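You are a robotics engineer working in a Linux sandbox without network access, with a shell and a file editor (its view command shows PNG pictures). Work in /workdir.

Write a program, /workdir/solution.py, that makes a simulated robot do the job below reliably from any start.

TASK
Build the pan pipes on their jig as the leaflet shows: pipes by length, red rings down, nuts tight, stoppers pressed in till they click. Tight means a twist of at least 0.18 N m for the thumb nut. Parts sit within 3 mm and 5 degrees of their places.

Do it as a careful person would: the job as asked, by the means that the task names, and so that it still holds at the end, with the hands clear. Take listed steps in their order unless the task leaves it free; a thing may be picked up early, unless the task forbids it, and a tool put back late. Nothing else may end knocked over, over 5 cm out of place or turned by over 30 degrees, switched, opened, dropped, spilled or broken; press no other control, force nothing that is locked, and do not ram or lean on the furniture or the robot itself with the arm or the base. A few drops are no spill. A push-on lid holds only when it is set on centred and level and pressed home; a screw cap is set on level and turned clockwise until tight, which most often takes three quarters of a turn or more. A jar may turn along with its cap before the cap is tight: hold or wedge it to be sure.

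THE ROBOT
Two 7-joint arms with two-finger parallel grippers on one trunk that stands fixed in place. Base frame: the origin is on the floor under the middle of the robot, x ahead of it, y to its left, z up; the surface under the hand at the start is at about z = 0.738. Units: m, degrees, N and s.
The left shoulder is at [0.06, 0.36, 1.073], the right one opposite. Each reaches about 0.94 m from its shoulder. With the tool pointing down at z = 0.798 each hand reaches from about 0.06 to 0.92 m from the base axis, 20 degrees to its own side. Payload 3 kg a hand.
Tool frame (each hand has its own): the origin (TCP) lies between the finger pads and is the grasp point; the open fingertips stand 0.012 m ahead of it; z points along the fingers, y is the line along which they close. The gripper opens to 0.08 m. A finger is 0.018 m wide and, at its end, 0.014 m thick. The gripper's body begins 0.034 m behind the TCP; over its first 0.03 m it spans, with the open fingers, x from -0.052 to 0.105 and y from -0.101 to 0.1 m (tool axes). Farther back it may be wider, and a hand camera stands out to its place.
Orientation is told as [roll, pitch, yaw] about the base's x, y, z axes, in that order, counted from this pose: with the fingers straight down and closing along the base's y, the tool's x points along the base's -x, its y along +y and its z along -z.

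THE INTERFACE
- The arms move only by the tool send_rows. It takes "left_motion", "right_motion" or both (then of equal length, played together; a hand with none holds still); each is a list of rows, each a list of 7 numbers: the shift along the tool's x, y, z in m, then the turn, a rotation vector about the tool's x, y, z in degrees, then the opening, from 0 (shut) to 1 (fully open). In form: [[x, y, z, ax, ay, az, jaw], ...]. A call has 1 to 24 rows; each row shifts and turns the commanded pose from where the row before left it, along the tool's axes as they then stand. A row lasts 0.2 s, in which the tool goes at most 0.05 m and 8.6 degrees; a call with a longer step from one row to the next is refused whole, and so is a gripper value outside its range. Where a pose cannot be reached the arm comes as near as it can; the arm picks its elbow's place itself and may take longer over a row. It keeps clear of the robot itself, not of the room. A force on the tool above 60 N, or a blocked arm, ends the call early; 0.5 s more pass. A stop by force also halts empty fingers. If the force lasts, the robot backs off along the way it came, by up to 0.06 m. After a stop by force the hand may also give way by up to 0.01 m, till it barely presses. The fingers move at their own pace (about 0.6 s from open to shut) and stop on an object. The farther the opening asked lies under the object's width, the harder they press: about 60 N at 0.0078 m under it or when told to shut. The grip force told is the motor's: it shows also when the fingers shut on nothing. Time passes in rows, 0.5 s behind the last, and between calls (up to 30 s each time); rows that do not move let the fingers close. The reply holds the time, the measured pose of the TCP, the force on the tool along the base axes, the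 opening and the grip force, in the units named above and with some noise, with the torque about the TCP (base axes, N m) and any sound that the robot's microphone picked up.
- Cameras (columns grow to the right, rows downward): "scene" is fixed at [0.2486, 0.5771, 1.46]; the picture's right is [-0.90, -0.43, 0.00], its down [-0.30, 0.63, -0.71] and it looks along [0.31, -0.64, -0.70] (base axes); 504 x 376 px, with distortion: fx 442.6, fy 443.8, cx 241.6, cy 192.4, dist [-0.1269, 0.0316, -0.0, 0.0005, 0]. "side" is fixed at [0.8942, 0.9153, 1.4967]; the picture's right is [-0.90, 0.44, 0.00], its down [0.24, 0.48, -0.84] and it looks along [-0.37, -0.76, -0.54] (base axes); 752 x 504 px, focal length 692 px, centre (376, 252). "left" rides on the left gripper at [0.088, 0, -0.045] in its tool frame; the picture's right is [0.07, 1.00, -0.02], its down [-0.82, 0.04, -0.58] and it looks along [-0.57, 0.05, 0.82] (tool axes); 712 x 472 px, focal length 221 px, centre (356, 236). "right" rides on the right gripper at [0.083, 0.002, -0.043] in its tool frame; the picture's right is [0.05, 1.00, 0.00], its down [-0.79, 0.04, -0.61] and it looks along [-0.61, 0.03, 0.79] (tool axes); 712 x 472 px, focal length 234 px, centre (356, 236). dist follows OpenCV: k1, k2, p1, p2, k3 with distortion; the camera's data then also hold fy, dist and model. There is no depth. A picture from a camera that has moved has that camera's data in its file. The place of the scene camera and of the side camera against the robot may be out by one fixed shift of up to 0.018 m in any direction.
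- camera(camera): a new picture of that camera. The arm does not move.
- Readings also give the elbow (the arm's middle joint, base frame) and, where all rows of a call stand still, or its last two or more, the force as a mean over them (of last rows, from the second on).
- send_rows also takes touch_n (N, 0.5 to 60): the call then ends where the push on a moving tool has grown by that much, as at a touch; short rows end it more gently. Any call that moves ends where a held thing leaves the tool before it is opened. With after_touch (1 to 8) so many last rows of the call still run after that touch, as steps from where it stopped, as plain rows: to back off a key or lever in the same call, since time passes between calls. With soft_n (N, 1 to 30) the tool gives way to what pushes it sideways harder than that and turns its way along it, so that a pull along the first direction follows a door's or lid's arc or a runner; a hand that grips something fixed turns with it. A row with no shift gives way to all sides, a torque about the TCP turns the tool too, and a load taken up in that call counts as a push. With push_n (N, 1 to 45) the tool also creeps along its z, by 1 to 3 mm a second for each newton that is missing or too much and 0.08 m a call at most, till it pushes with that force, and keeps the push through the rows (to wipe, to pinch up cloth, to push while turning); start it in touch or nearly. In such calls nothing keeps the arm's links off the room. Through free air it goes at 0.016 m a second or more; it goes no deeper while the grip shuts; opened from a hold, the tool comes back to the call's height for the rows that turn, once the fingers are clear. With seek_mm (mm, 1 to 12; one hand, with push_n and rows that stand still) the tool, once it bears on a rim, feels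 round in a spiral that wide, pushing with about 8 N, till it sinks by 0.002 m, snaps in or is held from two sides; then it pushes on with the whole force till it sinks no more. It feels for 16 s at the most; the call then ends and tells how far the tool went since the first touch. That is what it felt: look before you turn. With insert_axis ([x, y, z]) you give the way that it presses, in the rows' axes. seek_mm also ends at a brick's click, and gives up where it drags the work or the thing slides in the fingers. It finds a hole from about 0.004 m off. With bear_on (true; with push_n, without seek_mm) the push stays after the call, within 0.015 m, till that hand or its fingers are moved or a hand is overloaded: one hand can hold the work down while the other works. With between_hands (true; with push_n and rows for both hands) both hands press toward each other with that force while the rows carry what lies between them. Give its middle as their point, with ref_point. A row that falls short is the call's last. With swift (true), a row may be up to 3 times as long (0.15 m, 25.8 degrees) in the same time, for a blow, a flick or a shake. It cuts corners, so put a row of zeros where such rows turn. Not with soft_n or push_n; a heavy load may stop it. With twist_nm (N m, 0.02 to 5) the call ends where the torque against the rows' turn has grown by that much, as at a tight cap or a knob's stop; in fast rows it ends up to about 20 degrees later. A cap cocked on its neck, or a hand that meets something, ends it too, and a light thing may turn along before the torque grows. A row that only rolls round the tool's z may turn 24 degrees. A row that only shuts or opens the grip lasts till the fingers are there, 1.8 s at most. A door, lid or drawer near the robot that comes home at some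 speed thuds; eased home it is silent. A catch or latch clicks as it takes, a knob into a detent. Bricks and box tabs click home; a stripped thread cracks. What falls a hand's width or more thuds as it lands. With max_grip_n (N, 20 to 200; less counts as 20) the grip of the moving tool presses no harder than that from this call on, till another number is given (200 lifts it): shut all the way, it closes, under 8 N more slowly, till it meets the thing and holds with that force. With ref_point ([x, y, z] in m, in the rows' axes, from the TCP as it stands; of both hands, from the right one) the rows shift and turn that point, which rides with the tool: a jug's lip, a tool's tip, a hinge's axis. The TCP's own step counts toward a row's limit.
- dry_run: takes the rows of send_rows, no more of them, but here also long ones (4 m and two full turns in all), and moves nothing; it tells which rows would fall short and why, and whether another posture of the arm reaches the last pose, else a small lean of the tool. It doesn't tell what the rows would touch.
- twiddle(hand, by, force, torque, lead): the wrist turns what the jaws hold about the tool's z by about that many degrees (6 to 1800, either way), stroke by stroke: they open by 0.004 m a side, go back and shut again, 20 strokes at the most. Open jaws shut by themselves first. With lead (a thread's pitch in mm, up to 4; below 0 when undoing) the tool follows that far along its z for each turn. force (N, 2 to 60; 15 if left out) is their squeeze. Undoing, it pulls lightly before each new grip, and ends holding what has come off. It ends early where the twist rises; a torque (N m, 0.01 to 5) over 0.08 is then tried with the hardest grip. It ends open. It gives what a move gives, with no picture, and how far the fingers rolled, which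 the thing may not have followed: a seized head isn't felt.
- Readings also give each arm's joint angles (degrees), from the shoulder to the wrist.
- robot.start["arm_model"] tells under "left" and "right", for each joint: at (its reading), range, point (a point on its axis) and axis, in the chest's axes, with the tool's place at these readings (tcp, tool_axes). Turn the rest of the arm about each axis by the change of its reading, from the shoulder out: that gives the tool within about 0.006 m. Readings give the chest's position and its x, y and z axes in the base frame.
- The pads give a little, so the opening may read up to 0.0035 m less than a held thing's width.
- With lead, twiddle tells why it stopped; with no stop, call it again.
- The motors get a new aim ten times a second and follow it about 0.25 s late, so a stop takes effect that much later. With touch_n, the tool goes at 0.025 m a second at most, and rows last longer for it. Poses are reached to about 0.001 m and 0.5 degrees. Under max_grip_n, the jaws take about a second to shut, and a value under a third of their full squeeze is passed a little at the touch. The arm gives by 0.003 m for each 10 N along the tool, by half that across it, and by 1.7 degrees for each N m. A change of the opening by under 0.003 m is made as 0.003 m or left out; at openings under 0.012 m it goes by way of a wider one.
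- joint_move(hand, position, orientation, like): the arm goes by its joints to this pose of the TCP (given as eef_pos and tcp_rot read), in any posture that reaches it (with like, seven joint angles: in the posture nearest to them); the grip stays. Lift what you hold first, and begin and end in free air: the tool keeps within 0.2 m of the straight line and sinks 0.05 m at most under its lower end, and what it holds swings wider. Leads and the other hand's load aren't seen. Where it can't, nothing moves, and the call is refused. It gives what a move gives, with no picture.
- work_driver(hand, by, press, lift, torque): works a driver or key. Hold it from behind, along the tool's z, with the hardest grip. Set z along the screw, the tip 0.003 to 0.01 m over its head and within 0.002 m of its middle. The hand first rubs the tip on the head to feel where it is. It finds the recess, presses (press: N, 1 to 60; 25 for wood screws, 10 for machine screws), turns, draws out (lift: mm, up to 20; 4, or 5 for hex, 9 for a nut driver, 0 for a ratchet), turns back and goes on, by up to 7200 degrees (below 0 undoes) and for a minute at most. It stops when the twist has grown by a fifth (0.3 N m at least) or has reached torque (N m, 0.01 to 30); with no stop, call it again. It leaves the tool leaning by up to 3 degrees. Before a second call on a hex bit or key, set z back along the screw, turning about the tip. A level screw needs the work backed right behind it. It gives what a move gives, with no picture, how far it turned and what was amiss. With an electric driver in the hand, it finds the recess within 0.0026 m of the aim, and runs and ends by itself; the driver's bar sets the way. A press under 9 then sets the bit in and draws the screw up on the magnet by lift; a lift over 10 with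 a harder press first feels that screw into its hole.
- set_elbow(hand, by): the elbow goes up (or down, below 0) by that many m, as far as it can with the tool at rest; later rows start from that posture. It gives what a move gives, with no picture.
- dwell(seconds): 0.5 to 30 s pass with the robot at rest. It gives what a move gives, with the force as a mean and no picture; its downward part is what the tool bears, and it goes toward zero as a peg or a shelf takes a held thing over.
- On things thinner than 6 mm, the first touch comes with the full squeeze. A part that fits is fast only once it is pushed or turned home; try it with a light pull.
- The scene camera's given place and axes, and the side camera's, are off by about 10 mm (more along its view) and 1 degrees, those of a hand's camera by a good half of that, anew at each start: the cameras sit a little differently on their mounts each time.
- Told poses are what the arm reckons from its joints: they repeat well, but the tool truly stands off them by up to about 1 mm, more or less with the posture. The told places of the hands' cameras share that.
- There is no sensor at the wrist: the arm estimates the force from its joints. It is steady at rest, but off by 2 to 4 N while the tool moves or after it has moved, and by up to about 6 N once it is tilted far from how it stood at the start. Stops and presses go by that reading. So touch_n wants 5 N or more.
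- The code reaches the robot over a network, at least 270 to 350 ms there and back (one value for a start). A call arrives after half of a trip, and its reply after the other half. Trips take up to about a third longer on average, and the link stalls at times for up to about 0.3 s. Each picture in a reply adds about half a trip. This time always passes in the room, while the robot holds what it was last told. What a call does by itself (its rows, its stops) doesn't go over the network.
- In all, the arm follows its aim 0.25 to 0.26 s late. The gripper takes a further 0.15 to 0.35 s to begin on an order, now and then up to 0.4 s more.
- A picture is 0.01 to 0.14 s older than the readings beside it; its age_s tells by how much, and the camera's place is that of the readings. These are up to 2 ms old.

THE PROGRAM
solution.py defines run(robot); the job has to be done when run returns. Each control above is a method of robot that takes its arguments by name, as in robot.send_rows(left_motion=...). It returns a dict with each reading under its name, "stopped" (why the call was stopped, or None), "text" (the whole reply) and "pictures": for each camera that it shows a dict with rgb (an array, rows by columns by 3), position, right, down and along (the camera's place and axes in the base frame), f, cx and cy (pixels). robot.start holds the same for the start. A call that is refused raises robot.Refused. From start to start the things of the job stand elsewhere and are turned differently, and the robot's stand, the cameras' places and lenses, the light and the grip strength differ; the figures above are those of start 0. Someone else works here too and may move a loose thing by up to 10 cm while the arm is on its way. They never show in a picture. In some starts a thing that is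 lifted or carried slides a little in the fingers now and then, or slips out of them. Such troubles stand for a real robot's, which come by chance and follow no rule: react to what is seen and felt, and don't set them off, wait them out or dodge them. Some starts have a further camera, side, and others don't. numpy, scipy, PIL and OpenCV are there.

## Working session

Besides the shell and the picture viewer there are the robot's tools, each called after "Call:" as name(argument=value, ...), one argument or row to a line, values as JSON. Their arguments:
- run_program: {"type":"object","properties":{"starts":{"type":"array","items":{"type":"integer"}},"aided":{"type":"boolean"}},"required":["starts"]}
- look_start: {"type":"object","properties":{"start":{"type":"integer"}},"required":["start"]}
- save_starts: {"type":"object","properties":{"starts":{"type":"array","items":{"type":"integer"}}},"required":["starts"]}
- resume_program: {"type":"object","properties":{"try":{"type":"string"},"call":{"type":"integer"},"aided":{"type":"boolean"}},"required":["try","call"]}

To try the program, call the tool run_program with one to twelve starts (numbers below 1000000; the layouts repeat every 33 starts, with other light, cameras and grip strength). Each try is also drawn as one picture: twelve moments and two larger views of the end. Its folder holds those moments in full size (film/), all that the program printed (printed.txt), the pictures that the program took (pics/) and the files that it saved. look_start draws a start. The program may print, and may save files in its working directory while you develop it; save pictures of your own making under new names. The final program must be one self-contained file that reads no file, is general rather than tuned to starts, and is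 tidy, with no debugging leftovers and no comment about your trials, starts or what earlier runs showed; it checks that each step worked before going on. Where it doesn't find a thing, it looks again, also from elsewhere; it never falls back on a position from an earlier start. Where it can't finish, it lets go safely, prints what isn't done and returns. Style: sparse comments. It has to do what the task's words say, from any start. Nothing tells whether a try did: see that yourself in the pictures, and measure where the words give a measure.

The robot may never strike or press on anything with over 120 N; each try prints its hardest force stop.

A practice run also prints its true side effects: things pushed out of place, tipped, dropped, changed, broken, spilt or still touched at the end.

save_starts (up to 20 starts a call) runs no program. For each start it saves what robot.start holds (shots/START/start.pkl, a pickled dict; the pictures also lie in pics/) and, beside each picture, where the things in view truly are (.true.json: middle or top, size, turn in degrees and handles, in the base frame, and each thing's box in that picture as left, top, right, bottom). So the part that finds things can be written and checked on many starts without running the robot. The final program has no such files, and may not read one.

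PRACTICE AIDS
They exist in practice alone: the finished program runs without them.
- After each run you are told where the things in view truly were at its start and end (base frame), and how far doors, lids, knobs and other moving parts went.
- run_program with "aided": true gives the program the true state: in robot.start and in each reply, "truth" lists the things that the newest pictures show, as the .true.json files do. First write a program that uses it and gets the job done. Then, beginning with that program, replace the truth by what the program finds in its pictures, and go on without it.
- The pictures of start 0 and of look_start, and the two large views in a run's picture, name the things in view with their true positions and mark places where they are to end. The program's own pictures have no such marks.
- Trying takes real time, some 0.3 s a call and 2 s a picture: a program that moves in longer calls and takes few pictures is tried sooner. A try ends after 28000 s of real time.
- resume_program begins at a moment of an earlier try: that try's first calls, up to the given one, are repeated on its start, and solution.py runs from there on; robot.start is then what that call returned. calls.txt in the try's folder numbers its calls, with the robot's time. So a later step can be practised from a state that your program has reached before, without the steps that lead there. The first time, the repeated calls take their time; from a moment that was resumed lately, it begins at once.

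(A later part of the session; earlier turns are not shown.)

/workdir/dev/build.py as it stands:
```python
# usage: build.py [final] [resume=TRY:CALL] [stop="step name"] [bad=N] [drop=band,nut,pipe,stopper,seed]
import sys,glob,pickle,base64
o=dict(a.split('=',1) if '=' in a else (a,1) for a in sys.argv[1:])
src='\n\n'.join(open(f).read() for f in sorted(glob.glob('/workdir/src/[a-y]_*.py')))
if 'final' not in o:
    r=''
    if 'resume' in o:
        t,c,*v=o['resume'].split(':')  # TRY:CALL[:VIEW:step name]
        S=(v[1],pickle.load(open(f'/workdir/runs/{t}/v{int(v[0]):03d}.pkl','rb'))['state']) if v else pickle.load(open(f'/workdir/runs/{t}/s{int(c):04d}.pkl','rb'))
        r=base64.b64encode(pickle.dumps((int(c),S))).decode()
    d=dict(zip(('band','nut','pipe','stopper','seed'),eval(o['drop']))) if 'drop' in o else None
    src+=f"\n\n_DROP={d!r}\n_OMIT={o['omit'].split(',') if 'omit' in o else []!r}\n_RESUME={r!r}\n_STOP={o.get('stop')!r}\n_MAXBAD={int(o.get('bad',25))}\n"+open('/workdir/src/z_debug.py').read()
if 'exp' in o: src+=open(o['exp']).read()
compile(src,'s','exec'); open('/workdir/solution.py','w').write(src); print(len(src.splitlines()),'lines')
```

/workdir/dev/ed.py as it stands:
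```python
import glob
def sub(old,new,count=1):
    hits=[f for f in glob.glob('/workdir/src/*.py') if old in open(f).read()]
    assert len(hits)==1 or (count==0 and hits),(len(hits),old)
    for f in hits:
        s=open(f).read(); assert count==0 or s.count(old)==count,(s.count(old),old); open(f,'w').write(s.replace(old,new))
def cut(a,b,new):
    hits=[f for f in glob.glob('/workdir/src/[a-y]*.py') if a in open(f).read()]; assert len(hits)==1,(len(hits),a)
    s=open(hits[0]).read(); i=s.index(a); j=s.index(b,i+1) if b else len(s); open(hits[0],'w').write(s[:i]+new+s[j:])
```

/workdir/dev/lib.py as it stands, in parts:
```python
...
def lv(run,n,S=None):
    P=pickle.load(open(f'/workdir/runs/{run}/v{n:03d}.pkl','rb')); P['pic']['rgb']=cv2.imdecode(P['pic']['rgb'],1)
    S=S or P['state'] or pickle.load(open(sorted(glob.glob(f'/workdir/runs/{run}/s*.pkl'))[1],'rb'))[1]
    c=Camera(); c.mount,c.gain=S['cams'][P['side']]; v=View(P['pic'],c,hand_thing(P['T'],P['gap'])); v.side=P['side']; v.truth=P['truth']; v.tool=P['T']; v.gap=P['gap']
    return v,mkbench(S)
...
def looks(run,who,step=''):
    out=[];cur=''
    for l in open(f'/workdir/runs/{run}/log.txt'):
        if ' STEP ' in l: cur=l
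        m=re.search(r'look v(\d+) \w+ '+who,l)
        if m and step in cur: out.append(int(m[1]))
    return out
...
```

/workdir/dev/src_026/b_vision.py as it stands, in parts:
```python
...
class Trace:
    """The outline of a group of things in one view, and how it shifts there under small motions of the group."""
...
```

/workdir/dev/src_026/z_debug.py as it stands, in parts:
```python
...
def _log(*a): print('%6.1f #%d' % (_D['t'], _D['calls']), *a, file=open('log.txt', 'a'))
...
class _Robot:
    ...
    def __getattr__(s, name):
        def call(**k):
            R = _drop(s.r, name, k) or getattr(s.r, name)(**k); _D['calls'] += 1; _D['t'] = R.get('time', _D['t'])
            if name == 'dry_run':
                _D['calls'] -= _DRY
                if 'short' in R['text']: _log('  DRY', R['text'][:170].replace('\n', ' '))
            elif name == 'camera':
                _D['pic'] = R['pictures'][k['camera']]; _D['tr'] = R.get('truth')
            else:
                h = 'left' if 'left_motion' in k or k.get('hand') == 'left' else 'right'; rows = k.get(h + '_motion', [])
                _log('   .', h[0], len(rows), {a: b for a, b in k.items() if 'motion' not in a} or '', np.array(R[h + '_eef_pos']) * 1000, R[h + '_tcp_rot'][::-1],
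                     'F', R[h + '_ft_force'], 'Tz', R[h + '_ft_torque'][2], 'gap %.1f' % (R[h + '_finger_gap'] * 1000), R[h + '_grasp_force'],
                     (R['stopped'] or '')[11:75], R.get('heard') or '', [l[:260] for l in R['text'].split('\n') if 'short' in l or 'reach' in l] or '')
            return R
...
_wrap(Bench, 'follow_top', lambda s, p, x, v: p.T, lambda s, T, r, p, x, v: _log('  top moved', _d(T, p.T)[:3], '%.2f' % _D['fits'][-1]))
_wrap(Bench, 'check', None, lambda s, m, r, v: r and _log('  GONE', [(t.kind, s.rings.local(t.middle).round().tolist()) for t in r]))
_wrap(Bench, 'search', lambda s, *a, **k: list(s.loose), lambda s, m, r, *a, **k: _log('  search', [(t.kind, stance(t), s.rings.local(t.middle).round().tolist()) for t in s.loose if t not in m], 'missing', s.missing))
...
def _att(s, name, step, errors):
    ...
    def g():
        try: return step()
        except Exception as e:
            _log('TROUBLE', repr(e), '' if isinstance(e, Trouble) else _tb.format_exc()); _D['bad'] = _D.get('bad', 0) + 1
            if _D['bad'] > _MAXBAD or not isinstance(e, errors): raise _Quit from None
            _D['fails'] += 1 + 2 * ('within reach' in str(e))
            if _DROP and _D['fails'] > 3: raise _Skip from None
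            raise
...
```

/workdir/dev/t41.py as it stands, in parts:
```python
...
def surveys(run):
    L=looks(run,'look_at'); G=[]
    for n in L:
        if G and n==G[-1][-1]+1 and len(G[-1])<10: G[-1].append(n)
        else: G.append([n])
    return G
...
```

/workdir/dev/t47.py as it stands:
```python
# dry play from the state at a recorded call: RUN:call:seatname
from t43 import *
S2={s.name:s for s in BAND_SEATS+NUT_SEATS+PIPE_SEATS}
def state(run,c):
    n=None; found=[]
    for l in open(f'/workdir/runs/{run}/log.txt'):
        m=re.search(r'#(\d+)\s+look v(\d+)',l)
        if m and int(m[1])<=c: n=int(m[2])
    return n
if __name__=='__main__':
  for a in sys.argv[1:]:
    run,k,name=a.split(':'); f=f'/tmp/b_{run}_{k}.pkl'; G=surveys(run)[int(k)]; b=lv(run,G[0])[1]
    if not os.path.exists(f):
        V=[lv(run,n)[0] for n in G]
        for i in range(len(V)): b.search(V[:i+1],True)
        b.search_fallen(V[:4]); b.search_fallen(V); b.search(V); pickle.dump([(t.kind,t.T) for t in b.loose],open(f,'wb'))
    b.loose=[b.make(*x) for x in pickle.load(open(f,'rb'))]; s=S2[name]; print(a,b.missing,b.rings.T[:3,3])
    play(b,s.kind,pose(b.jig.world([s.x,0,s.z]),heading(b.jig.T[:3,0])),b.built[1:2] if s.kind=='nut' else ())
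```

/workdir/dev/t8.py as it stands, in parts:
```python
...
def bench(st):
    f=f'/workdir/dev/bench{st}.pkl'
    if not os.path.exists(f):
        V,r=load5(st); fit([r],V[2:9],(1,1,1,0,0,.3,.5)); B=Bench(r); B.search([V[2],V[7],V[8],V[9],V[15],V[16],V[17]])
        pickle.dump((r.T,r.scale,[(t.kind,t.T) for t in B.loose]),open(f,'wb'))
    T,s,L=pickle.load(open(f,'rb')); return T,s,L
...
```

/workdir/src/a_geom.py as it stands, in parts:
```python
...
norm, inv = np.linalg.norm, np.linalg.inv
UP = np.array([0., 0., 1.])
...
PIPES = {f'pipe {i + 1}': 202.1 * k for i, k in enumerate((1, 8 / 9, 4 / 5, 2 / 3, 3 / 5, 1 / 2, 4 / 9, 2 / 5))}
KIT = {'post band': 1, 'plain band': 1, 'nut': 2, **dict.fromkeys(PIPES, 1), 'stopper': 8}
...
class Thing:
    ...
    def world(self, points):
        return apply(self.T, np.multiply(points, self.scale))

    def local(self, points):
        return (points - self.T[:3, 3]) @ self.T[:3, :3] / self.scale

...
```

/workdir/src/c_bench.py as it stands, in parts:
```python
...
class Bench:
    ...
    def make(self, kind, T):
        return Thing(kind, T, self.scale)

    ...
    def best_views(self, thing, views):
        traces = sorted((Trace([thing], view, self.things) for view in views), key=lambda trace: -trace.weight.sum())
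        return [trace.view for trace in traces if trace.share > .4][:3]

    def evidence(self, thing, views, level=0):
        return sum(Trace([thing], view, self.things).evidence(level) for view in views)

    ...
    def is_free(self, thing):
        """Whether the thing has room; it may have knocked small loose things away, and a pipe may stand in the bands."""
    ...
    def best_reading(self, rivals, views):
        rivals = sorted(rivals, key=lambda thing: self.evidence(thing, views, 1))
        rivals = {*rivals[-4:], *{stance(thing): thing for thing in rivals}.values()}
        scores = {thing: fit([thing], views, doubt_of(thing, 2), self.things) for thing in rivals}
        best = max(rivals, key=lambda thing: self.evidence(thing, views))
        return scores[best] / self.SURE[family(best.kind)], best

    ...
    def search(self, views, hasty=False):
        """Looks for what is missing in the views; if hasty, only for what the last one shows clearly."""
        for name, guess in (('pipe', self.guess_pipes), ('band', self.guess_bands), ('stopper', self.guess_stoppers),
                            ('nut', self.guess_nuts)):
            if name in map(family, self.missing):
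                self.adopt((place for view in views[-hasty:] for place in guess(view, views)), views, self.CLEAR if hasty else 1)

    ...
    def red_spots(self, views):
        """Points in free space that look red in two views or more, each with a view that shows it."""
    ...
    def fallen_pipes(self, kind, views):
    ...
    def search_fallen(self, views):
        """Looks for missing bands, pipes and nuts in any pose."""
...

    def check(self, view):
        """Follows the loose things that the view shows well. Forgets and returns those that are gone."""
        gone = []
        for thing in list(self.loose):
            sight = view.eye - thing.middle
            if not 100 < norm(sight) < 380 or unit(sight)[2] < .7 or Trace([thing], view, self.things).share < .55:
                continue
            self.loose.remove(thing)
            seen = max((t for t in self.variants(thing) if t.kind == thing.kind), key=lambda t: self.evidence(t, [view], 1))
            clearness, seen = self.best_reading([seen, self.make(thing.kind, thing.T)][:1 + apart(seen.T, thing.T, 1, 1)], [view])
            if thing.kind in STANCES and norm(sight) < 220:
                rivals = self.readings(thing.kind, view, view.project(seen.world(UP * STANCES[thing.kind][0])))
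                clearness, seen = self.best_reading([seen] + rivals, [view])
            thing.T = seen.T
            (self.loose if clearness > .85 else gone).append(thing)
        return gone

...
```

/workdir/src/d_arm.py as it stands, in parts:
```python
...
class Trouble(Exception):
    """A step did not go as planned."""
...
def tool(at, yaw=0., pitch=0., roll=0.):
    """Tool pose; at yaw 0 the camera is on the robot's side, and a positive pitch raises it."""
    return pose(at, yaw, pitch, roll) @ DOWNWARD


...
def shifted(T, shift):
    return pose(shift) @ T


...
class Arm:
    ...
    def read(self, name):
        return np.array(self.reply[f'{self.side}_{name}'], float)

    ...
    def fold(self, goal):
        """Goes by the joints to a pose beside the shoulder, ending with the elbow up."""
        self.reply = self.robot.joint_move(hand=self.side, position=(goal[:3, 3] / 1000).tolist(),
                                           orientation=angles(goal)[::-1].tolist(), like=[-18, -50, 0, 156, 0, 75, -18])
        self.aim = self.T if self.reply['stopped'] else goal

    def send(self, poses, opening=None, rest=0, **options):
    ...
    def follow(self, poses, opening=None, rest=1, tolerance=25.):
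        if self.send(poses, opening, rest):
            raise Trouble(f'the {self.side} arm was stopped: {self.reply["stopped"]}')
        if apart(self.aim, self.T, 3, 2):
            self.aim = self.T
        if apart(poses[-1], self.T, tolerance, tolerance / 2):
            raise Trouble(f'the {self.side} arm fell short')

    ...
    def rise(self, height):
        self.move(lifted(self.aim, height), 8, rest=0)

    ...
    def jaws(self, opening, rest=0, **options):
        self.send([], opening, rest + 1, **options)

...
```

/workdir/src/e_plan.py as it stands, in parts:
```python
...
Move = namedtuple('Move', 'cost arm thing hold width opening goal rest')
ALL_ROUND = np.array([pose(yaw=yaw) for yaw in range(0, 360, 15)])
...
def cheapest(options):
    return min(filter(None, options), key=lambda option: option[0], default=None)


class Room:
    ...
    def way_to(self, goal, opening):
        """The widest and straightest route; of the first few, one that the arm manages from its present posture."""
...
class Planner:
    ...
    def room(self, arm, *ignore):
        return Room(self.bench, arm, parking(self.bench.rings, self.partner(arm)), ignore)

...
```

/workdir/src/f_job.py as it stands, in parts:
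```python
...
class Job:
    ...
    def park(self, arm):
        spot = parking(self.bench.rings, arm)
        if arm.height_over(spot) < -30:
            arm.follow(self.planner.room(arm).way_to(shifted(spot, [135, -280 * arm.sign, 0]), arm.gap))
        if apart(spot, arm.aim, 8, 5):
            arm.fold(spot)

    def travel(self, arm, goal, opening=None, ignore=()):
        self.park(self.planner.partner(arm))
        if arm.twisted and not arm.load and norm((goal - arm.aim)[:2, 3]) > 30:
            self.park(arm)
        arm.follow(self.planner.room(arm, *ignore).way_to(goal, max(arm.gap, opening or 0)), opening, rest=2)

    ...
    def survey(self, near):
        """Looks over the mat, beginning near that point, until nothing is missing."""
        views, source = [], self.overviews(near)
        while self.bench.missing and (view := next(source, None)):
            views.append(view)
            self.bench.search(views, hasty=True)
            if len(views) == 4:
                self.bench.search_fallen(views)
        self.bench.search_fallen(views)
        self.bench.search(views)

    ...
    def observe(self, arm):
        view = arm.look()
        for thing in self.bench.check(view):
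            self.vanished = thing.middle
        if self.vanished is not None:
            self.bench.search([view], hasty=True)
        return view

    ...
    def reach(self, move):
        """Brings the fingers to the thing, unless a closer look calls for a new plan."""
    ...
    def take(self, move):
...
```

View /workdir/dev/m.png

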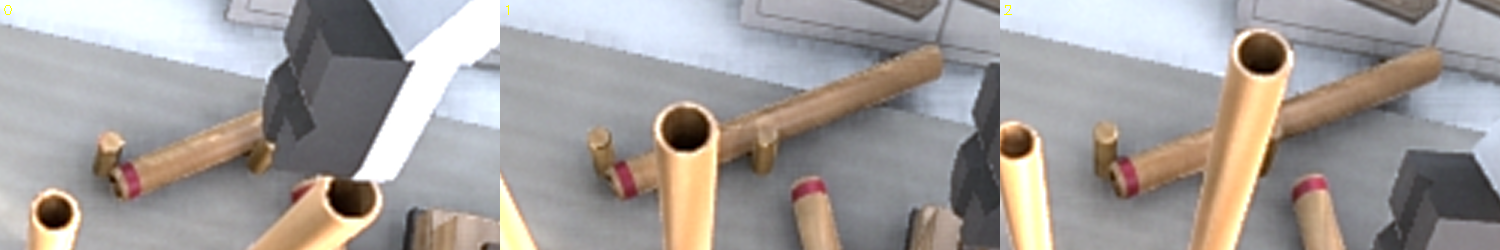

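```bash
cd /workdir/dev; cat > t63.py <<'E'
from t41 import *
run,k,kind=sys.argv[1].split(':'); G=surveys(run)[int(k)]; b=lv(run,G[0])[1]; V=[lv(run,n)[0] for n in G]
for VV in (V[:4],V):
    print([(b.rings.local(p).round(),V.index(v)) for p,v in b.red_spots(VV)])
    for t in b.fallen_pipes(kind,VV): print(b.rings.local(t.world([0*UP,t.height*UP])).round().tolist(),b.is_free(t),round(b.evidence(t,VV)),[round(Trace([t],v,b.things).share,2) for v in VV], round(b.best_reading([b.make(kind,t.T)],b.best_views(t,VV))[0],2))
E
python3 t63.py "026_start13:33:pipe 2"
```

```text
[(array([ 303., -125.,   17.]), 0), (array([247., -99.,  85.]), 0), (array([ 219., -106.,   67.]), 0), (array([ 214., -127.,   37.]), 0), (array([ 212., -135.,   25.]), 1), (array([ 276., -118.,   65.]), 1), (array([ 263., -111.,   83.]), 1), (array([151., -31.,  13.]), 1), (array([-111.,   -1.,   15.]), 1), (array([ 299., -121.,   12.]), 2), (array([ 212., -145.,   10.]), 2), (array([258., -59.,  -4.]), 2), (array([346., -87.,  77.]), 3)]
    pipe 2 1.76 ev 51 [ 236. -177.    7.] [  36.   89. -180.]
[[309.0, -124.0, 9.0], [163.0, -229.0, 6.0]] False 59 [np.float64(0.47), np.float64(0.79), np.float64(0.87), np.float64(0.62)] 1.76
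    pipe 2 1.76 ev 50 [ 236. -177.    7.] [  36.   89. -180.]
[[309.0, -124.0, 9.0], [164.0, -229.0, 6.0]] False 59 [np.float64(0.47), np.float64(0.79), np.float64(0.87), np.float64(0.62)] 1.76
    pipe 2 1.76 ev 51 [ 236. -176.    8.] [  36.   89. -180.]
[[309.0, -124.0, 9.0], [163.0, -229.0, 7.0]] False 59 [np.float64(0.47), np.float64(0.79), np.float64(0.87), np.float64(0.62)] 1.76
[[303.0, -125.0, 10.0], [222.0, -134.0, 170.0]] True -10 [np.float64(0.39), np.float64(0.95), np.float64(0.57), np.float64(0.41)] 0.44
[[253.0, -104.0, 83.0], [84.0, -130.0, 29.0]] True -12 [np.float64(0.35), np.float64(0.6), np.float64(0.29), np.float64(0.48)] 0.38
[[253.0, -106.0, 78.0], [77.0, -96.0, 113.0]] False -10 [np.float64(0.63), np.float64(0.72), np.float64(0.34), np.float64(0.65)] 0.47
[[244.0, -110.0, 87.0], [134.0, -12.0, -16.0]] False -13 [np.float64(0.62), np.float64(1.0), np.float64(0.83), np.float64(0.94)] 0.43
[[255.0, -106.0, 85.0], [81.0, -71.0, 55.0]] True -18 [np.float64(0.71), np.float64(0.95), np.float64(0.45), np.float64(0.85)] 0.35
[[222.0, -102.0, 68.0], [49.0, -134.0, 31.0]] True -11 [np.float64(0.41), np.float64(0.49), np.float64(0.36), np.float64(0.36)] 0.46
[[222.0, -97.0, 77.0], [57.0, -140.0, 21.0]] True -12 [np.float64(0.43), np.float64(0.5), np.float64(0.37), np.float64(0.43)] 0.37
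[[220.0, -107.0, 79.0], [47.0, -73.0, 43.0]] True -15 [np.float64(0.67), np.float64(0.9), np.float64(0.66), np.float64(0.62)] 0.4
[[219.0, -118.0, 68.0], [43.0, -83.0, 66.0]] False -12 [np.float64(0.44), np.float64(0.7), np.float64(0.54), np.float64(0.34)] 0.39
    pipe 2 0.96 ev 19 [180. -62.  12.] [113.  87.  -0.]
[[215.0, -145.0, 8.0], [148.0, 21.0, 16.0]] True 19 [np.float64(0.67), np.float64(1.0), np.float64(0.92), np.float64(0.66)] 0.96
[[213.0, -136.0, 16.0], [186.0, 15.0, 110.0]] True -3 [np.float64(0.71), np.float64(1.0), np.float64(0.89), np.float64(0.7)] 0.64
    pipe 2 0.85 ev 12 [182. -60.  16.] [112.  86.   0.]
[[215.0, -143.0, 10.0], [150.0, 24.0, 22.0]] True 13 [np.float64(0.68), np.float64(1.0), np.float64(0.92), np.float64(0.66)] 0.85
[[215.0, -137.0, 21.0], [186.0, 15.0, 112.0]] True -5 [np.float64(0.7), np.float64(1.0), np.float64(0.9), np.float64(0.7)] 0.62
[[278.0, -112.0, 47.0], [124.0, -199.0, 76.0]] True -3 [np.float64(0.54), np.float64(0.42), np.float64(0.57), np.float64(0.42)] 0.65
[[277.0, -112.0, 47.0], [122.0, -194.0, 84.0]] True -5 [np.float64(0.58), np.float64(0.41), np.float64(0.59), np.float64(0.42)] 0.61
[[283.0, -116.0, 39.0], [125.0, -179.0, 98.0]] True -4 [np.float64(0.62), np.float64(0.48), np.float64(0.58), np.float64(0.73)] 0.65
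[[283.0, -116.0, 39.0], [125.0, -179.0, 99.0]] True -4 [np.float64(0.62), np.float64(0.48), np.float64(0.58), np.float64(0.74)] 0.64
    pipe 2 0.94 ev 14 [ 198. -100.   11.] [-64.  85.   0.]
[[159.0, -20.0, 3.0], [236.0, -181.0, 19.0]] True 16 [np.float64(0.6), np.float64(0.98), np.float64(0.83), np.float64(0.59)] 0.94
    pipe 2 0.90 ev 12 [ 198. -101.   11.] [-65.  85.  -0.]
[[159.0, -20.0, 4.0], [236.0, -181.0, 19.0]] True 16 [np.float64(0.6), np.float64(0.98), np.float64(0.83), np.float64(0.59)] 0.9
    pipe 2 0.92 ev 13 [ 198. -100.   12.] [-64.  84.  -0.]
[[159.0, -20.0, 2.0], [237.0, -180.0, 21.0]] True 14 [np.float64(0.6), np.float64(0.98), np.float64(0.83), np.float64(0.59)] 0.92
    pipe 2 1.01 ev 17 [ 203. -108.   15.] [-63.  81.  -0.]
[[162.0, -28.0, 2.0], [243.0, -187.0, 29.0]] True 17 [np.float64(0.57), np.float64(0.98), np.float64(0.77), np.float64(0.56)] 1.01
[[-132.0, 3.0, 7.0], [47.0, 5.0, 24.0]] True -20 [np.float64(0.88), np.float64(0.91), np.float64(0.94), np.float64(0.87)] 0.51
[[-140.0, 3.0, 30.0], [3.0, 42.0, 132.0]] True -35 [np.float64(0.32), np.float64(1.0), np.float64(1.0), np.float64(1.0)] 0.25
[[-119.0, 4.0, 12.0], [58.0, 3.0, 45.0]] True -27 [np.float64(1.0), np.float64(1.0), np.float64(1.0), np.float64(1.0)] 0.43
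[[-127.0, -6.0, 4.0], [-1.0, 27.0, 127.0]] True -32 [np.float64(0.46), np.float64(0.89), np.float64(0.84), np.float64(0.95)] 0.27
    pipe 2 0.85 ev 9 [ 237. -138.   58.] [-172.   53.    0.]
[[309.0, -128.0, 4.0], [166.0, -149.0, 111.0]] False 12 [np.float64(0.6), np.float64(0.59), np.float64(0.62), np.float64(0.33)] 0.85
    pipe 2 0.84 ev 8 [ 238. -138.   59.] [-172.   53.    0.]
[[309.0, -127.0, 5.0], [166.0, -148.0, 113.0]] False 12 [np.float64(0.6), np.float64(0.59), np.float64(0.62), np.float64(0.32)] 0.84
    pipe 2 0.84 ev 8 [ 238. -137.   59.] [-172.   53.    0.]
[[309.0, -127.0, 5.0], [166.0, -147.0, 113.0]] False 12 [np.float64(0.6), np.float64(0.59), np.float64(0.62), np.float64(0.32)] 0.84
[[304.0, -125.0, 6.0], [173.0, -215.0, 90.0]] False -8 [np.float64(0.46), np.float64(0.82), np.float64(0.83), np.float64(0.55)] 0.44
    pipe 2 1.06 ev 24 [181. -63.   9.] [113.  88.   0.]
[[215.0, -146.0, 7.0], [146.0, 20.0, 12.0]] True 28 [np.float64(0.62), np.float64(0.95), np.float64(0.87), np.float64(0.65)] 1.06
    pipe 2 1.06 ev 24 [181. -63.   9.] [113.  88.  -0.]
[[215.0, -146.0, 7.0], [146.0, 20.0, 12.0]] True 28 [np.float64(0.62), np.float64(0.95), np.float64(0.87), np.float64(0.65)] 1.06
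    pipe 2 1.06 ev 24 [181. -63.  10.] [113.  88.   0.]
[[215.0, -146.0, 7.0], [146.0, 20.0, 12.0]] True 28 [np.float64(0.62), np.float64(0.95), np.float64(0.87), np.float64(0.65)] 1.06
    pipe 2 0.81 ev 11 [196. -64.  39.] [102.  67.  -0.]
[[213.0, -145.0, 4.0], [180.0, 17.0, 75.0]] True 1 [np.float64(0.73), np.float64(1.0), np.float64(0.93), np.float64(0.67)] 0.81
[[350.0, -79.0, 67.0], [192.0, -37.0, 141.0]] False -18 [np.float64(0.91), np.float64(0.72), np.float64(0.42), np.float64(0.66)] 0.45
[[343.0, -83.0, 61.0], [194.0, -34.0, 149.0]] False -20 [np.float64(0.77), np.float64(0.79), np.float64(0.35), np.float64(0.67)] 0.38
[(array([ 303., -126.,   15.]), 0), (array([ 218., -143.,    0.]), 0), (array([ 208., -120.,   40.]), 0), (array([ 208., -135.,   21.]), 0), (array([ 211., -143.,   12.]), 1), (array([ 287., -161.,   -4.]), 1), (array([ 273., -166.,   -4.]), 1), (array([151., -31.,  13.]), 1), (array([ 299., -121.,   12.]), 2), (array([ 260., -165.,   56.]), 2), (array([346., -87.,  77.]), 3), (array([  83., -112.,    0.]), 4), (array([134., -57.,  91.]), 4), (array([  58., -116.,   -4.]), 4), (array([-462.,   28.,   39.]), 5), (array([-464.,   25.,   33.]), 5), (array([332., -66.,  -2.]), 5), (array([345., -67.,  -4.]), 5), (array([ 10., -84.,  69.]), 6), (array([  61., -100.,   81.]), 6), (array([168., -33.,  12.]), 6), (array([148., -29.,   6.]), 6), (array([ -31., -104.,   81.]), 7), (array([  46., -113.,   -4.]), 9), (array([  82., -118.,   -4.]), 9), (array([ -57., -104.,   81.]), 9)]
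    pipe 2 1.55 ev 44 [ 236. -177.    8.] [ 36.  89. 180.]
[[309.0, -124.0, 9.0], [163.0, -229.0, 7.0]] False 87 [np.float64(0.47), np.float64(0.79), np.float64(0.87), np.float64(0.62), np.float64(0.12), np.float64(0.47), np.float64(0.27), np.float64(0.61), np.float64(0.0), np.float64(0.14)] 1.55
[[307.0, -127.0, 6.0], [203.0, -93.0, 148.0]] True -21 [np.float64(0.83), np.float64(0.88), np.float64(0.79), np.float64(0.95), np.float64(0.04), np.float64(0.79), np.float64(0.24), np.float64(0.0), np.float64(0.0), np.float64(0.0)] 0.44
[[303.0, -127.0, 6.0], [221.0, -138.0, 166.0]] False -11 [np.float64(0.41), np.float64(0.9), np.float64(0.55), np.float64(0.41), np.float64(0.0), np.float64(0.44), np.float64(0.22), np.float64(0.0), np.float64(0.0), np.float64(0.0)] 0.45
[[307.0, -128.0, 4.0], [188.0, -124.0, 138.0]] True -13 [np.float64(0.71), np.float64(0.91), np.float64(0.85), np.float64(0.38), np.float64(0.05), np.float64(0.79), np.float64(0.23), np.float64(0.0), np.float64(0.0), np.float64(0.0)] 0.52
    pipe 2 0.99 ev 21 [177. -65.  -3.] [ -64.   83. -180.]
[[217.0, -145.0, 9.0], [138.0, 15.0, -14.0]] False 11 [np.float64(0.64), np.float64(0.94), np.float64(0.92), np.float64(0.57), np.float64(1.0), np.float64(0.47), np.float64(0.44), np.float64(0.52), np.float64(0.6), np.float64(0.27)] 0.99
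[[223.0, -139.0, 4.0], [44.0, -131.0, 8.0]] False -11 [np.float64(0.11), np.float64(0.51), np.float64(0.38), np.float64(0.02), np.float64(0.48), np.float64(0.08), np.float64(0.0), np.float64(0.19), np.float64(0.06), np.float64(0.0)] 0.29
[[224.0, -143.0, 3.0], [60.0, -72.0, -13.0]] False -14 [np.float64(0.28), np.float64(0.59), np.float64(0.52), np.float64(0.06), np.float64(0.61), np.float64(0.1), np.float64(0.0), np.float64(0.21), np.float64(0.24), np.float64(0.03)] 0.36
[[224.0, -141.0, 4.0], [51.0, -97.0, -6.0]] False -10 [np.float64(0.14), np.float64(0.49), np.float64(0.41), np.float64(0.0), np.float64(0.48), np.float64(0.08), np.float64(0.0), np.float64(0.2), np.float64(0.06), np.float64(0.0)] 0.32
[[206.0, -145.0, 50.0], [288.0, -51.0, 180.0]] True -46 [np.float64(0.36), np.float64(0.96), np.float64(0.91), np.float64(0.28), np.float64(0.11), np.float64(0.24), np.float64(0.0), np.float64(0.07), np.float64(0.0), np.float64(0.0)] 0.1
[[207.0, -134.0, 22.0], [28.0, -127.0, 40.0]] False -10 [np.float64(0.15), np.float64(0.47), np.float64(0.31), np.float64(0.21), np.float64(0.44), np.float64(0.44), np.float64(0.0), np.float64(0.5), np.float64(0.0), np.float64(0.3)] 0.7
[[206.0, -120.0, 21.0], [31.0, -113.0, 61.0]] False -9 [np.float64(0.24), np.float64(0.42), np.float64(0.32), np.float64(0.0), np.float64(0.47), np.float64(0.28), np.float64(0.0), np.float64(0.08), np.float64(0.05), np.float64(0.07)] 0.24
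[[209.0, -123.0, 20.0], [32.0, -133.0, 51.0]] False -34 [np.float64(0.29), np.float64(0.49), np.float64(0.36), np.float64(0.37), np.float64(0.55), np.float64(0.56), np.float64(0.0), np.float64(0.57), np.float64(0.05), np.float64(0.47)] 0.42
[[217.0, -138.0, 9.0], [41.0, -127.0, 41.0]] False -3 [np.float64(0.17), np.float64(0.46), np.float64(0.37), np.float64(0.22), np.float64(0.37), np.float64(0.4), np.float64(0.0), np.float64(0.52), np.float64(0.0), np.float64(0.29)] 0.67
[[211.0, -141.0, 6.0], [236.0, -24.0, 140.0]] True -39 [np.float64(0.67), np.float64(1.0), np.float64(1.0), np.float64(0.68), np.float64(0.41), np.float64(0.36), np.float64(0.19), np.float64(0.18), np.float64(0.0), np.float64(0.0)] 0.34
[[206.0, -133.0, 17.0], [249.0, -17.0, 148.0]] True -50 [np.float64(0.68), np.float64(1.0), np.float64(1.0), np.float64(0.7), np.float64(0.39), np.float64(0.41), np.float64(0.12), np.float64(0.08), np.float64(0.0), np.float64(0.0)] 0.28
[[208.0, -132.0, 18.0], [229.0, -17.0, 154.0]] True -50 [np.float64(0.7), np.float64(1.0), np.float64(0.96), np.float64(0.7), np.float64(0.41), np.float64(0.42), np.float64(0.11), np.float64(0.07), np.float64(0.0), np.float64(0.0)] 0.3
[[214.0, -145.0, 4.0], [206.0, -4.0, 116.0]] True -25 [np.float64(0.7), np.float64(1.0), np.float64(0.81), np.float64(0.68), np.float64(0.49), np.float64(0.76), np.float64(0.65), np.float64(0.22), np.float64(0.01), np.float64(0.0)] 0.64
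[[214.0, -145.0, 5.0], [200.0, 2.0, 106.0]] True -28 [np.float64(0.7), np.float64(1.0), np.float64(0.9), np.float64(0.68), np.float64(0.53), np.float64(0.76), np.float64(0.65), np.float64(0.28), np.float64(0.01), np.float64(0.0)] 0.64
[[214.0, -145.0, 4.0], [206.0, -5.0, 116.0]] True -24 [np.float64(0.7), np.float64(1.0), np.float64(0.8), np.float64(0.68), np.float64(0.49), np.float64(0.76), np.float64(0.65), np.float64(0.22), np.float64(0.01), np.float64(0.0)] 0.64
[[214.0, -146.0, 5.0], [200.0, 2.0, 106.0]] True -29 [np.float64(0.7), np.float64(1.0), np.float64(0.9), np.float64(0.68), np.float64(0.53), np.float64(0.76), np.float64(0.65), np.float64(0.28), np.float64(0.01), np.float64(0.0)] 0.64
    pipe 2 1.18 ev 23 [ 217. -190.    8.] [  36.   89. -180.]
[[287.0, -140.0, 9.0], [142.0, -245.0, 7.0]] True 19 [np.float64(0.37), np.float64(0.48), np.float64(0.72), np.float64(0.48), np.float64(0.18), np.float64(0.36), np.float64(0.17), np.float64(0.67), np.float64(0.0), np.float64(0.39)] 1.18
    pipe 2 1.16 ev 20 [ 217. -191.    7.] [  36.   90. -180.]
[[287.0, -141.0, 7.0], [141.0, -246.0, 6.0]] True 17 [np.float64(0.37), np.float64(0.48), np.float64(0.72), np.float64(0.41), np.float64(0.19), np.float64(0.32), np.float64(0.13), np.float64(0.7), np.float64(0.0), np.float64(0.39)] 1.16
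    pipe 2 1.15 ev 22 [ 218. -190.    8.] [-147.   87.    0.]
[[293.0, -141.0, 3.0], [142.0, -238.0, 12.0]] True 18 [np.float64(0.39), np.float64(0.57), np.float64(0.69), np.float64(0.48), np.float64(0.12), np.float64(0.35), np.float64(0.13), np.float64(0.67), np.float64(0.0), np.float64(0.38)] 1.15
    pipe 2 0.88 ev 9 [ 197. -205.    7.] [  36.   89. -180.]
[[270.0, -152.0, 9.0], [125.0, -258.0, 5.0]] False 26 [np.float64(0.23), np.float64(0.52), np.float64(0.54), np.float64(0.19), np.float64(0.06), np.float64(0.18), np.float64(0.0), np.float64(0.57), np.float64(0.0), np.float64(0.44)] 0.88
[[271.0, -160.0, 1.0], [117.0, -252.0, 15.0]] True 17 [np.float64(0.3), np.float64(0.47), np.float64(0.51), np.float64(0.19), np.float64(0.04), np.float64(0.17), np.float64(0.0), np.float64(0.68), np.float64(0.0), np.float64(0.45)] 0.8
[[273.0, -161.0, -0.0], [115.0, -245.0, 21.0]] True 10 [np.float64(0.31), np.float64(0.45), np.float64(0.51), np.float64(0.19), np.float64(0.06), np.float64(0.16), np.float64(0.0), np.float64(0.79), np.float64(0.0), np.float64(0.44)] 0.72
[[271.0, -160.0, 2.0], [117.0, -252.0, 15.0]] True 17 [np.float64(0.28), np.float64(0.47), np.float64(0.51), np.float64(0.19), np.float64(0.04), np.float64(0.17), np.float64(0.0), np.float64(0.68), np.float64(0.0), np.float64(0.45)] 0.8
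    pipe 2 1.04 ev 20 [194. -95.   8.] [113.  89. 180.]
[[160.0, -15.0, 10.0], [231.0, -179.0, 7.0]] True 33 [np.float64(0.63), np.float64(0.98), np.float64(0.86), np.float64(0.62), np.float64(0.83), np.float64(0.79), np.float64(0.44), np.float64(0.79), np.float64(0.55), np.float64(0.0)] 1.04
    pipe 2 0.91 ev 14 [ 198. -104.    9.] [ 114.   90. -180.]
[[162.0, -20.0, 9.0], [233.0, -184.0, 8.0]] True 30 [np.float64(0.63), np.float64(1.0), np.float64(0.81), np.float64(0.58), np.float64(0.85), np.float64(0.79), np.float64(0.44), np.float64(0.81), np.float64(0.54), np.float64(0.0)] 0.91
    pipe 2 0.81 ev 8 [ 202. -108.   15.] [-65.  83.   0.]
[[164.0, -28.0, 5.0], [240.0, -189.0, 26.0]] True 6 [np.float64(0.58), np.float64(0.98), np.float64(0.77), np.float64(0.56), np.float64(0.79), np.float64(0.81), np.float64(0.42), np.float64(0.74), np.float64(0.5), np.float64(0.0)] 0.81
    pipe 2 1.04 ev 20 [194. -95.   8.] [113.  89. 180.]
[[160.0, -15.0, 10.0], [231.0, -180.0, 7.0]] True 33 [np.float64(0.63), np.float64(0.98), np.float64(0.86), np.float64(0.62), np.float64(0.85), np.float64(0.77), np.float64(0.44), np.float64(0.79), np.float64(0.55), np.float64(0.0)] 1.04
[[308.0, -128.0, 4.0], [176.0, -133.0, 126.0]] True 0 [np.float64(0.76), np.float64(0.78), np.float64(0.69), np.float64(0.35), np.float64(0.05), np.float64(0.45), np.float64(0.24), np.float64(0.0), np.float64(0.0), np.float64(0.0)] 0.6
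[[304.0, -124.0, 7.0], [190.0, -245.0, 75.0]] True -15 [np.float64(0.52), np.float64(0.8), np.float64(0.77), np.float64(0.31), np.float64(0.02), np.float64(0.45), np.float64(0.24), np.float64(0.18), np.float64(0.0), np.float64(0.0)] 0.41
[[304.0, -126.0, 6.0], [172.0, -217.0, 87.0]] False -10 [np.float64(0.46), np.float64(0.82), np.float64(0.85), np.float64(0.59), np.float64(0.01), np.float64(0.46), np.float64(0.24), np.float64(0.2), np.float64(0.0), np.float64(0.0)] 0.5
[[304.0, -124.0, 7.0], [190.0, -244.0, 75.0]] True -14 [np.float64(0.52), np.float64(0.8), np.float64(0.77), np.float64(0.31), np.float64(0.02), np.float64(0.45), np.float64(0.24), np.float64(0.18), np.float64(0.0), np.float64(0.0)] 0.41
[[350.0, -79.0, 67.0], [192.0, -37.0, 141.0]] False -40 [np.float64(0.91), np.float64(0.72), np.float64(0.42), np.float64(0.66), np.float64(0.42), np.float64(0.52), np.float64(0.3), np.float64(0.0), np.float64(0.0), np.float64(0.0)] 0.45
[[343.0, -83.0, 61.0], [194.0, -34.0, 149.0]] False -37 [np.float64(0.77), np.float64(0.79), np.float64(0.35), np.float64(0.67), np.float64(0.44), np.float64(0.35), np.float64(0.19), np.float64(0.0), np.float64(0.0), np.float64(0.0)] 0.38Traceback (most recent call last):
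  File "/workdir/dev/t63.py", line 5, in <module>
    for t in b.fallen_pipes(kind,VV): print(b.rings.local(t.world([0*UP,t.height*UP])).round().tolist(),b.is_free(t),round(b.evidence(t,VV)),[round(Trace([t],v,b.things).share,2) for v in VV], round(b.best_reading([b.make(kind,t.T)],b.best_views(t,VV))[0],2))
                                                                                                                                                                                                       ~~~~~~~~~~~~~~^^^^^^^^^^^^^^^^^^^^^^^^^^^^^^^^^^^^^^^
  File "/workdir/dev/t41.py", line 19, in dbg
    c,t=br(s,r,v)
        ~~^^^^^^^
  File "<string>", line 609, in best_reading
  File "<string>", line 387, in fit
ValueError: need at least one array to concatenate
```

```bash
cd /workdir/dev; python3 - <<'E'
from ed import *
sub('''    def check(self, view):
        """Follows the loose things that the view shows well. Forgets and returns those that are gone."""
        gone = []
        for thing in list(self.loose):
''','''    def check(self, view, kinds):
        """Follows the loose things that the view shows well. Forgets and returns those that are gone."""
        gone = []
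        for thing in [thing for thing in self.loose if thing.kind in kinds]:
''')
sub("for thing in self.bench.check(view):","for thing in self.bench.check(view, KIT):")
sub("""            views.append(view)
            self.bench.search(views, hasty=True)""","""            views.append(view)
            self.bench.check(view, PIPES)
            self.bench.search(views, hasty=True)""")
sub("lambda s, m, r, v: r and _log('  GONE'","lambda s, m, r, v, k: r and _log('  GONE'")
s=open('t47.py').read()
s=s.replace("""        for i in range(len(V)): b.search(V[:i+1],True)
        b.search_fallen(V[:4]); b.search_fallen(V)""","""        for i in range(len(V)):
            b.check(V[i],PIPES); b.search(V[:i+1],True)
            if i==3: b.search_fallen(V[:4])
        b.search_fallen(V)""")
open('t47.py','w').write(s)
E
rm /tmp/b_026_start13*; export OMP_NUM_THREADS=1; python3 t47.py "026_start13:33:pipe 2" & cat > t64.py <<'E'
# false GONEs of pipes in overviews
from t41 import *
import t41; t41.VERB=0
N=0
for run in sorted(r.split('/')[-1] for a in sys.argv[1:] for r in glob.glob('/workdir/runs/'+a)):
    for n in looks(run,'look_at')[:40]:
        v,b=lv(run,n); L=[(t,t.T) for t in b.loose]; g=b.check(v,PIPES); N+=sum(t.T is not T for t,T in L)
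        if g: print(run[4:],n,[t.kind[-1] for t in g],end='; ')
print(N)
E
python3 t64.py '026*' '025_start[0-4]'; wait
```

```text
206
026_start13:33:pipe 2 [] [ 609.58 -193.55  746.49]
  32s left pipe 3 c3 ([258.0, -62.0, 147.0], [0.0, 0.0, 0.0]) w17 -> ([270.0, 10.0, 147.0], [-8.0, 0.0, 0.0]) 
  35s right pipe 6 c16 ([335.0, -66.0, 96.0], [0.0, -18.0, 0.0]) w17 -> ([-270.0, -106.0, 96.0], [-8.0, -18.0, 0.0]) 
  32s right pipe 3 c3 ([270.0, 10.0, 147.0], [7.0, 0.0, 0.0]) w17 -> ([-270.0, 10.0, 147.0], [7.0, 0.0, 0.0]) 
  3s left pipe 2 c19 ([288.0, -139.0, 14.0], [-63.0, -1.0, -0.0]) w17 -> ([242.0, -9.0, 13.0], [-158.0, 0.0, 0.0]) 
  3s left pipe 2 c19 ([172.0, 112.0, 16.0], [-158.0, 45.0, 0.0]) w17 -> ([167.0, 43.0, 166.0], [-98.0, -45.0, 0.0]) 
  0s right pipe 2 c9 ([159.0, 43.0, 175.0], [7.0, 0.0, 0.0]) w17 -> ([58.0, -103.0, 194.0], [82.0, 0.0, 0.0]) build
```

```bash
cd /workdir/dev; python3 - <<'E'
from ed import *
sub("""        self.aim = self.T if self.reply['stopped'] else goal
""","""        self.aim = goal
        if self.reply['stopped']:
            raise Trouble(f'the {self.side} arm was stopped: {self.reply["stopped"]}')

    def retreat(self, poses):
        \"\"\"Follows the poses; an elbow that has swung out is raised on the way.\"\"\"
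        stride = 8 if self.twisted else len(poses)
        for i in range(0, len(poses), stride):
            self.follow(poses[i:i + stride])
            if self.twisted:
                self.reply = self.robot.set_elbow(hand=self.side, by=.2)
""")
sub("arm.follow(self.planner.room(arm).way_to(shifted(spot, [135,","arm.retreat(self.planner.room(arm).way_to(shifted(spot, [135,")
sub("_D['fails'] += 1 + 2 * ('within reach' in str(e))","_D['fails'] += 1")
sub("            elif name == 'camera':","""            elif name == 'set_elbow': _log('  ELBOW', R[k['hand'] + '_elbow'], R[k['hand'] + '_joint angles'], R['stopped'] or '')
            elif name == 'camera':""")
E
cat > x2.py <<'E'

def _flip(job):
    P, b = job.planner, job.bench
    picks = [(*p, arm, t) for t in b.loose if t.kind == 'nut' for arm in job.arms
             if (p := cheapest(P.picks(P.room(arm, t), t, ALL_ROUND @ tool([0, 0, 16.4], 0, -28), 24.6 * t.scale)))]
    _, T, opening, arm, t = cheapest(picks)
    move = Move(0, arm, t, inv(t.T) @ T, 24.6 * t.scale, opening, T, t.T)
    if not job.reach(move): job.vanished = None; raise Trouble('again')
    job.take(move)
    spot = max(b.rings.world([(x, 55, 0) for x in (-150, -110, -20, 20, 110, 150)]), key=lambda s: min(norm(o.middle - s) for o in b.loose))
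    job.travel(arm, tool(spot + [0, 0, 160], -150 * arm.sign, 40)); arm.move(tool(spot + [0, 0, 120], -175 * arm.sign, 88)); arm.move(tool(spot + [0, 0, 62], -175 * arm.sign, 88))
    arm.load = None; b.held.remove(t); arm.jaws(35, 1); arm.rise(80); arm.move(tool(spot + [0, 0, 200], -150 * arm.sign, 20)); job.vanished = spot
_st0 = Job.steps
def _st1(s):
    L = _st0(s)
    return L[:3] + [('flip a nut', partial(_flip, s))] + L[3:]
Job.steps = _st1
E
python3 build.py omit=pipe,stopper drop=.6,0,0,0,9 bad=60 exp=x2.py
```

```text
1948 lines
```

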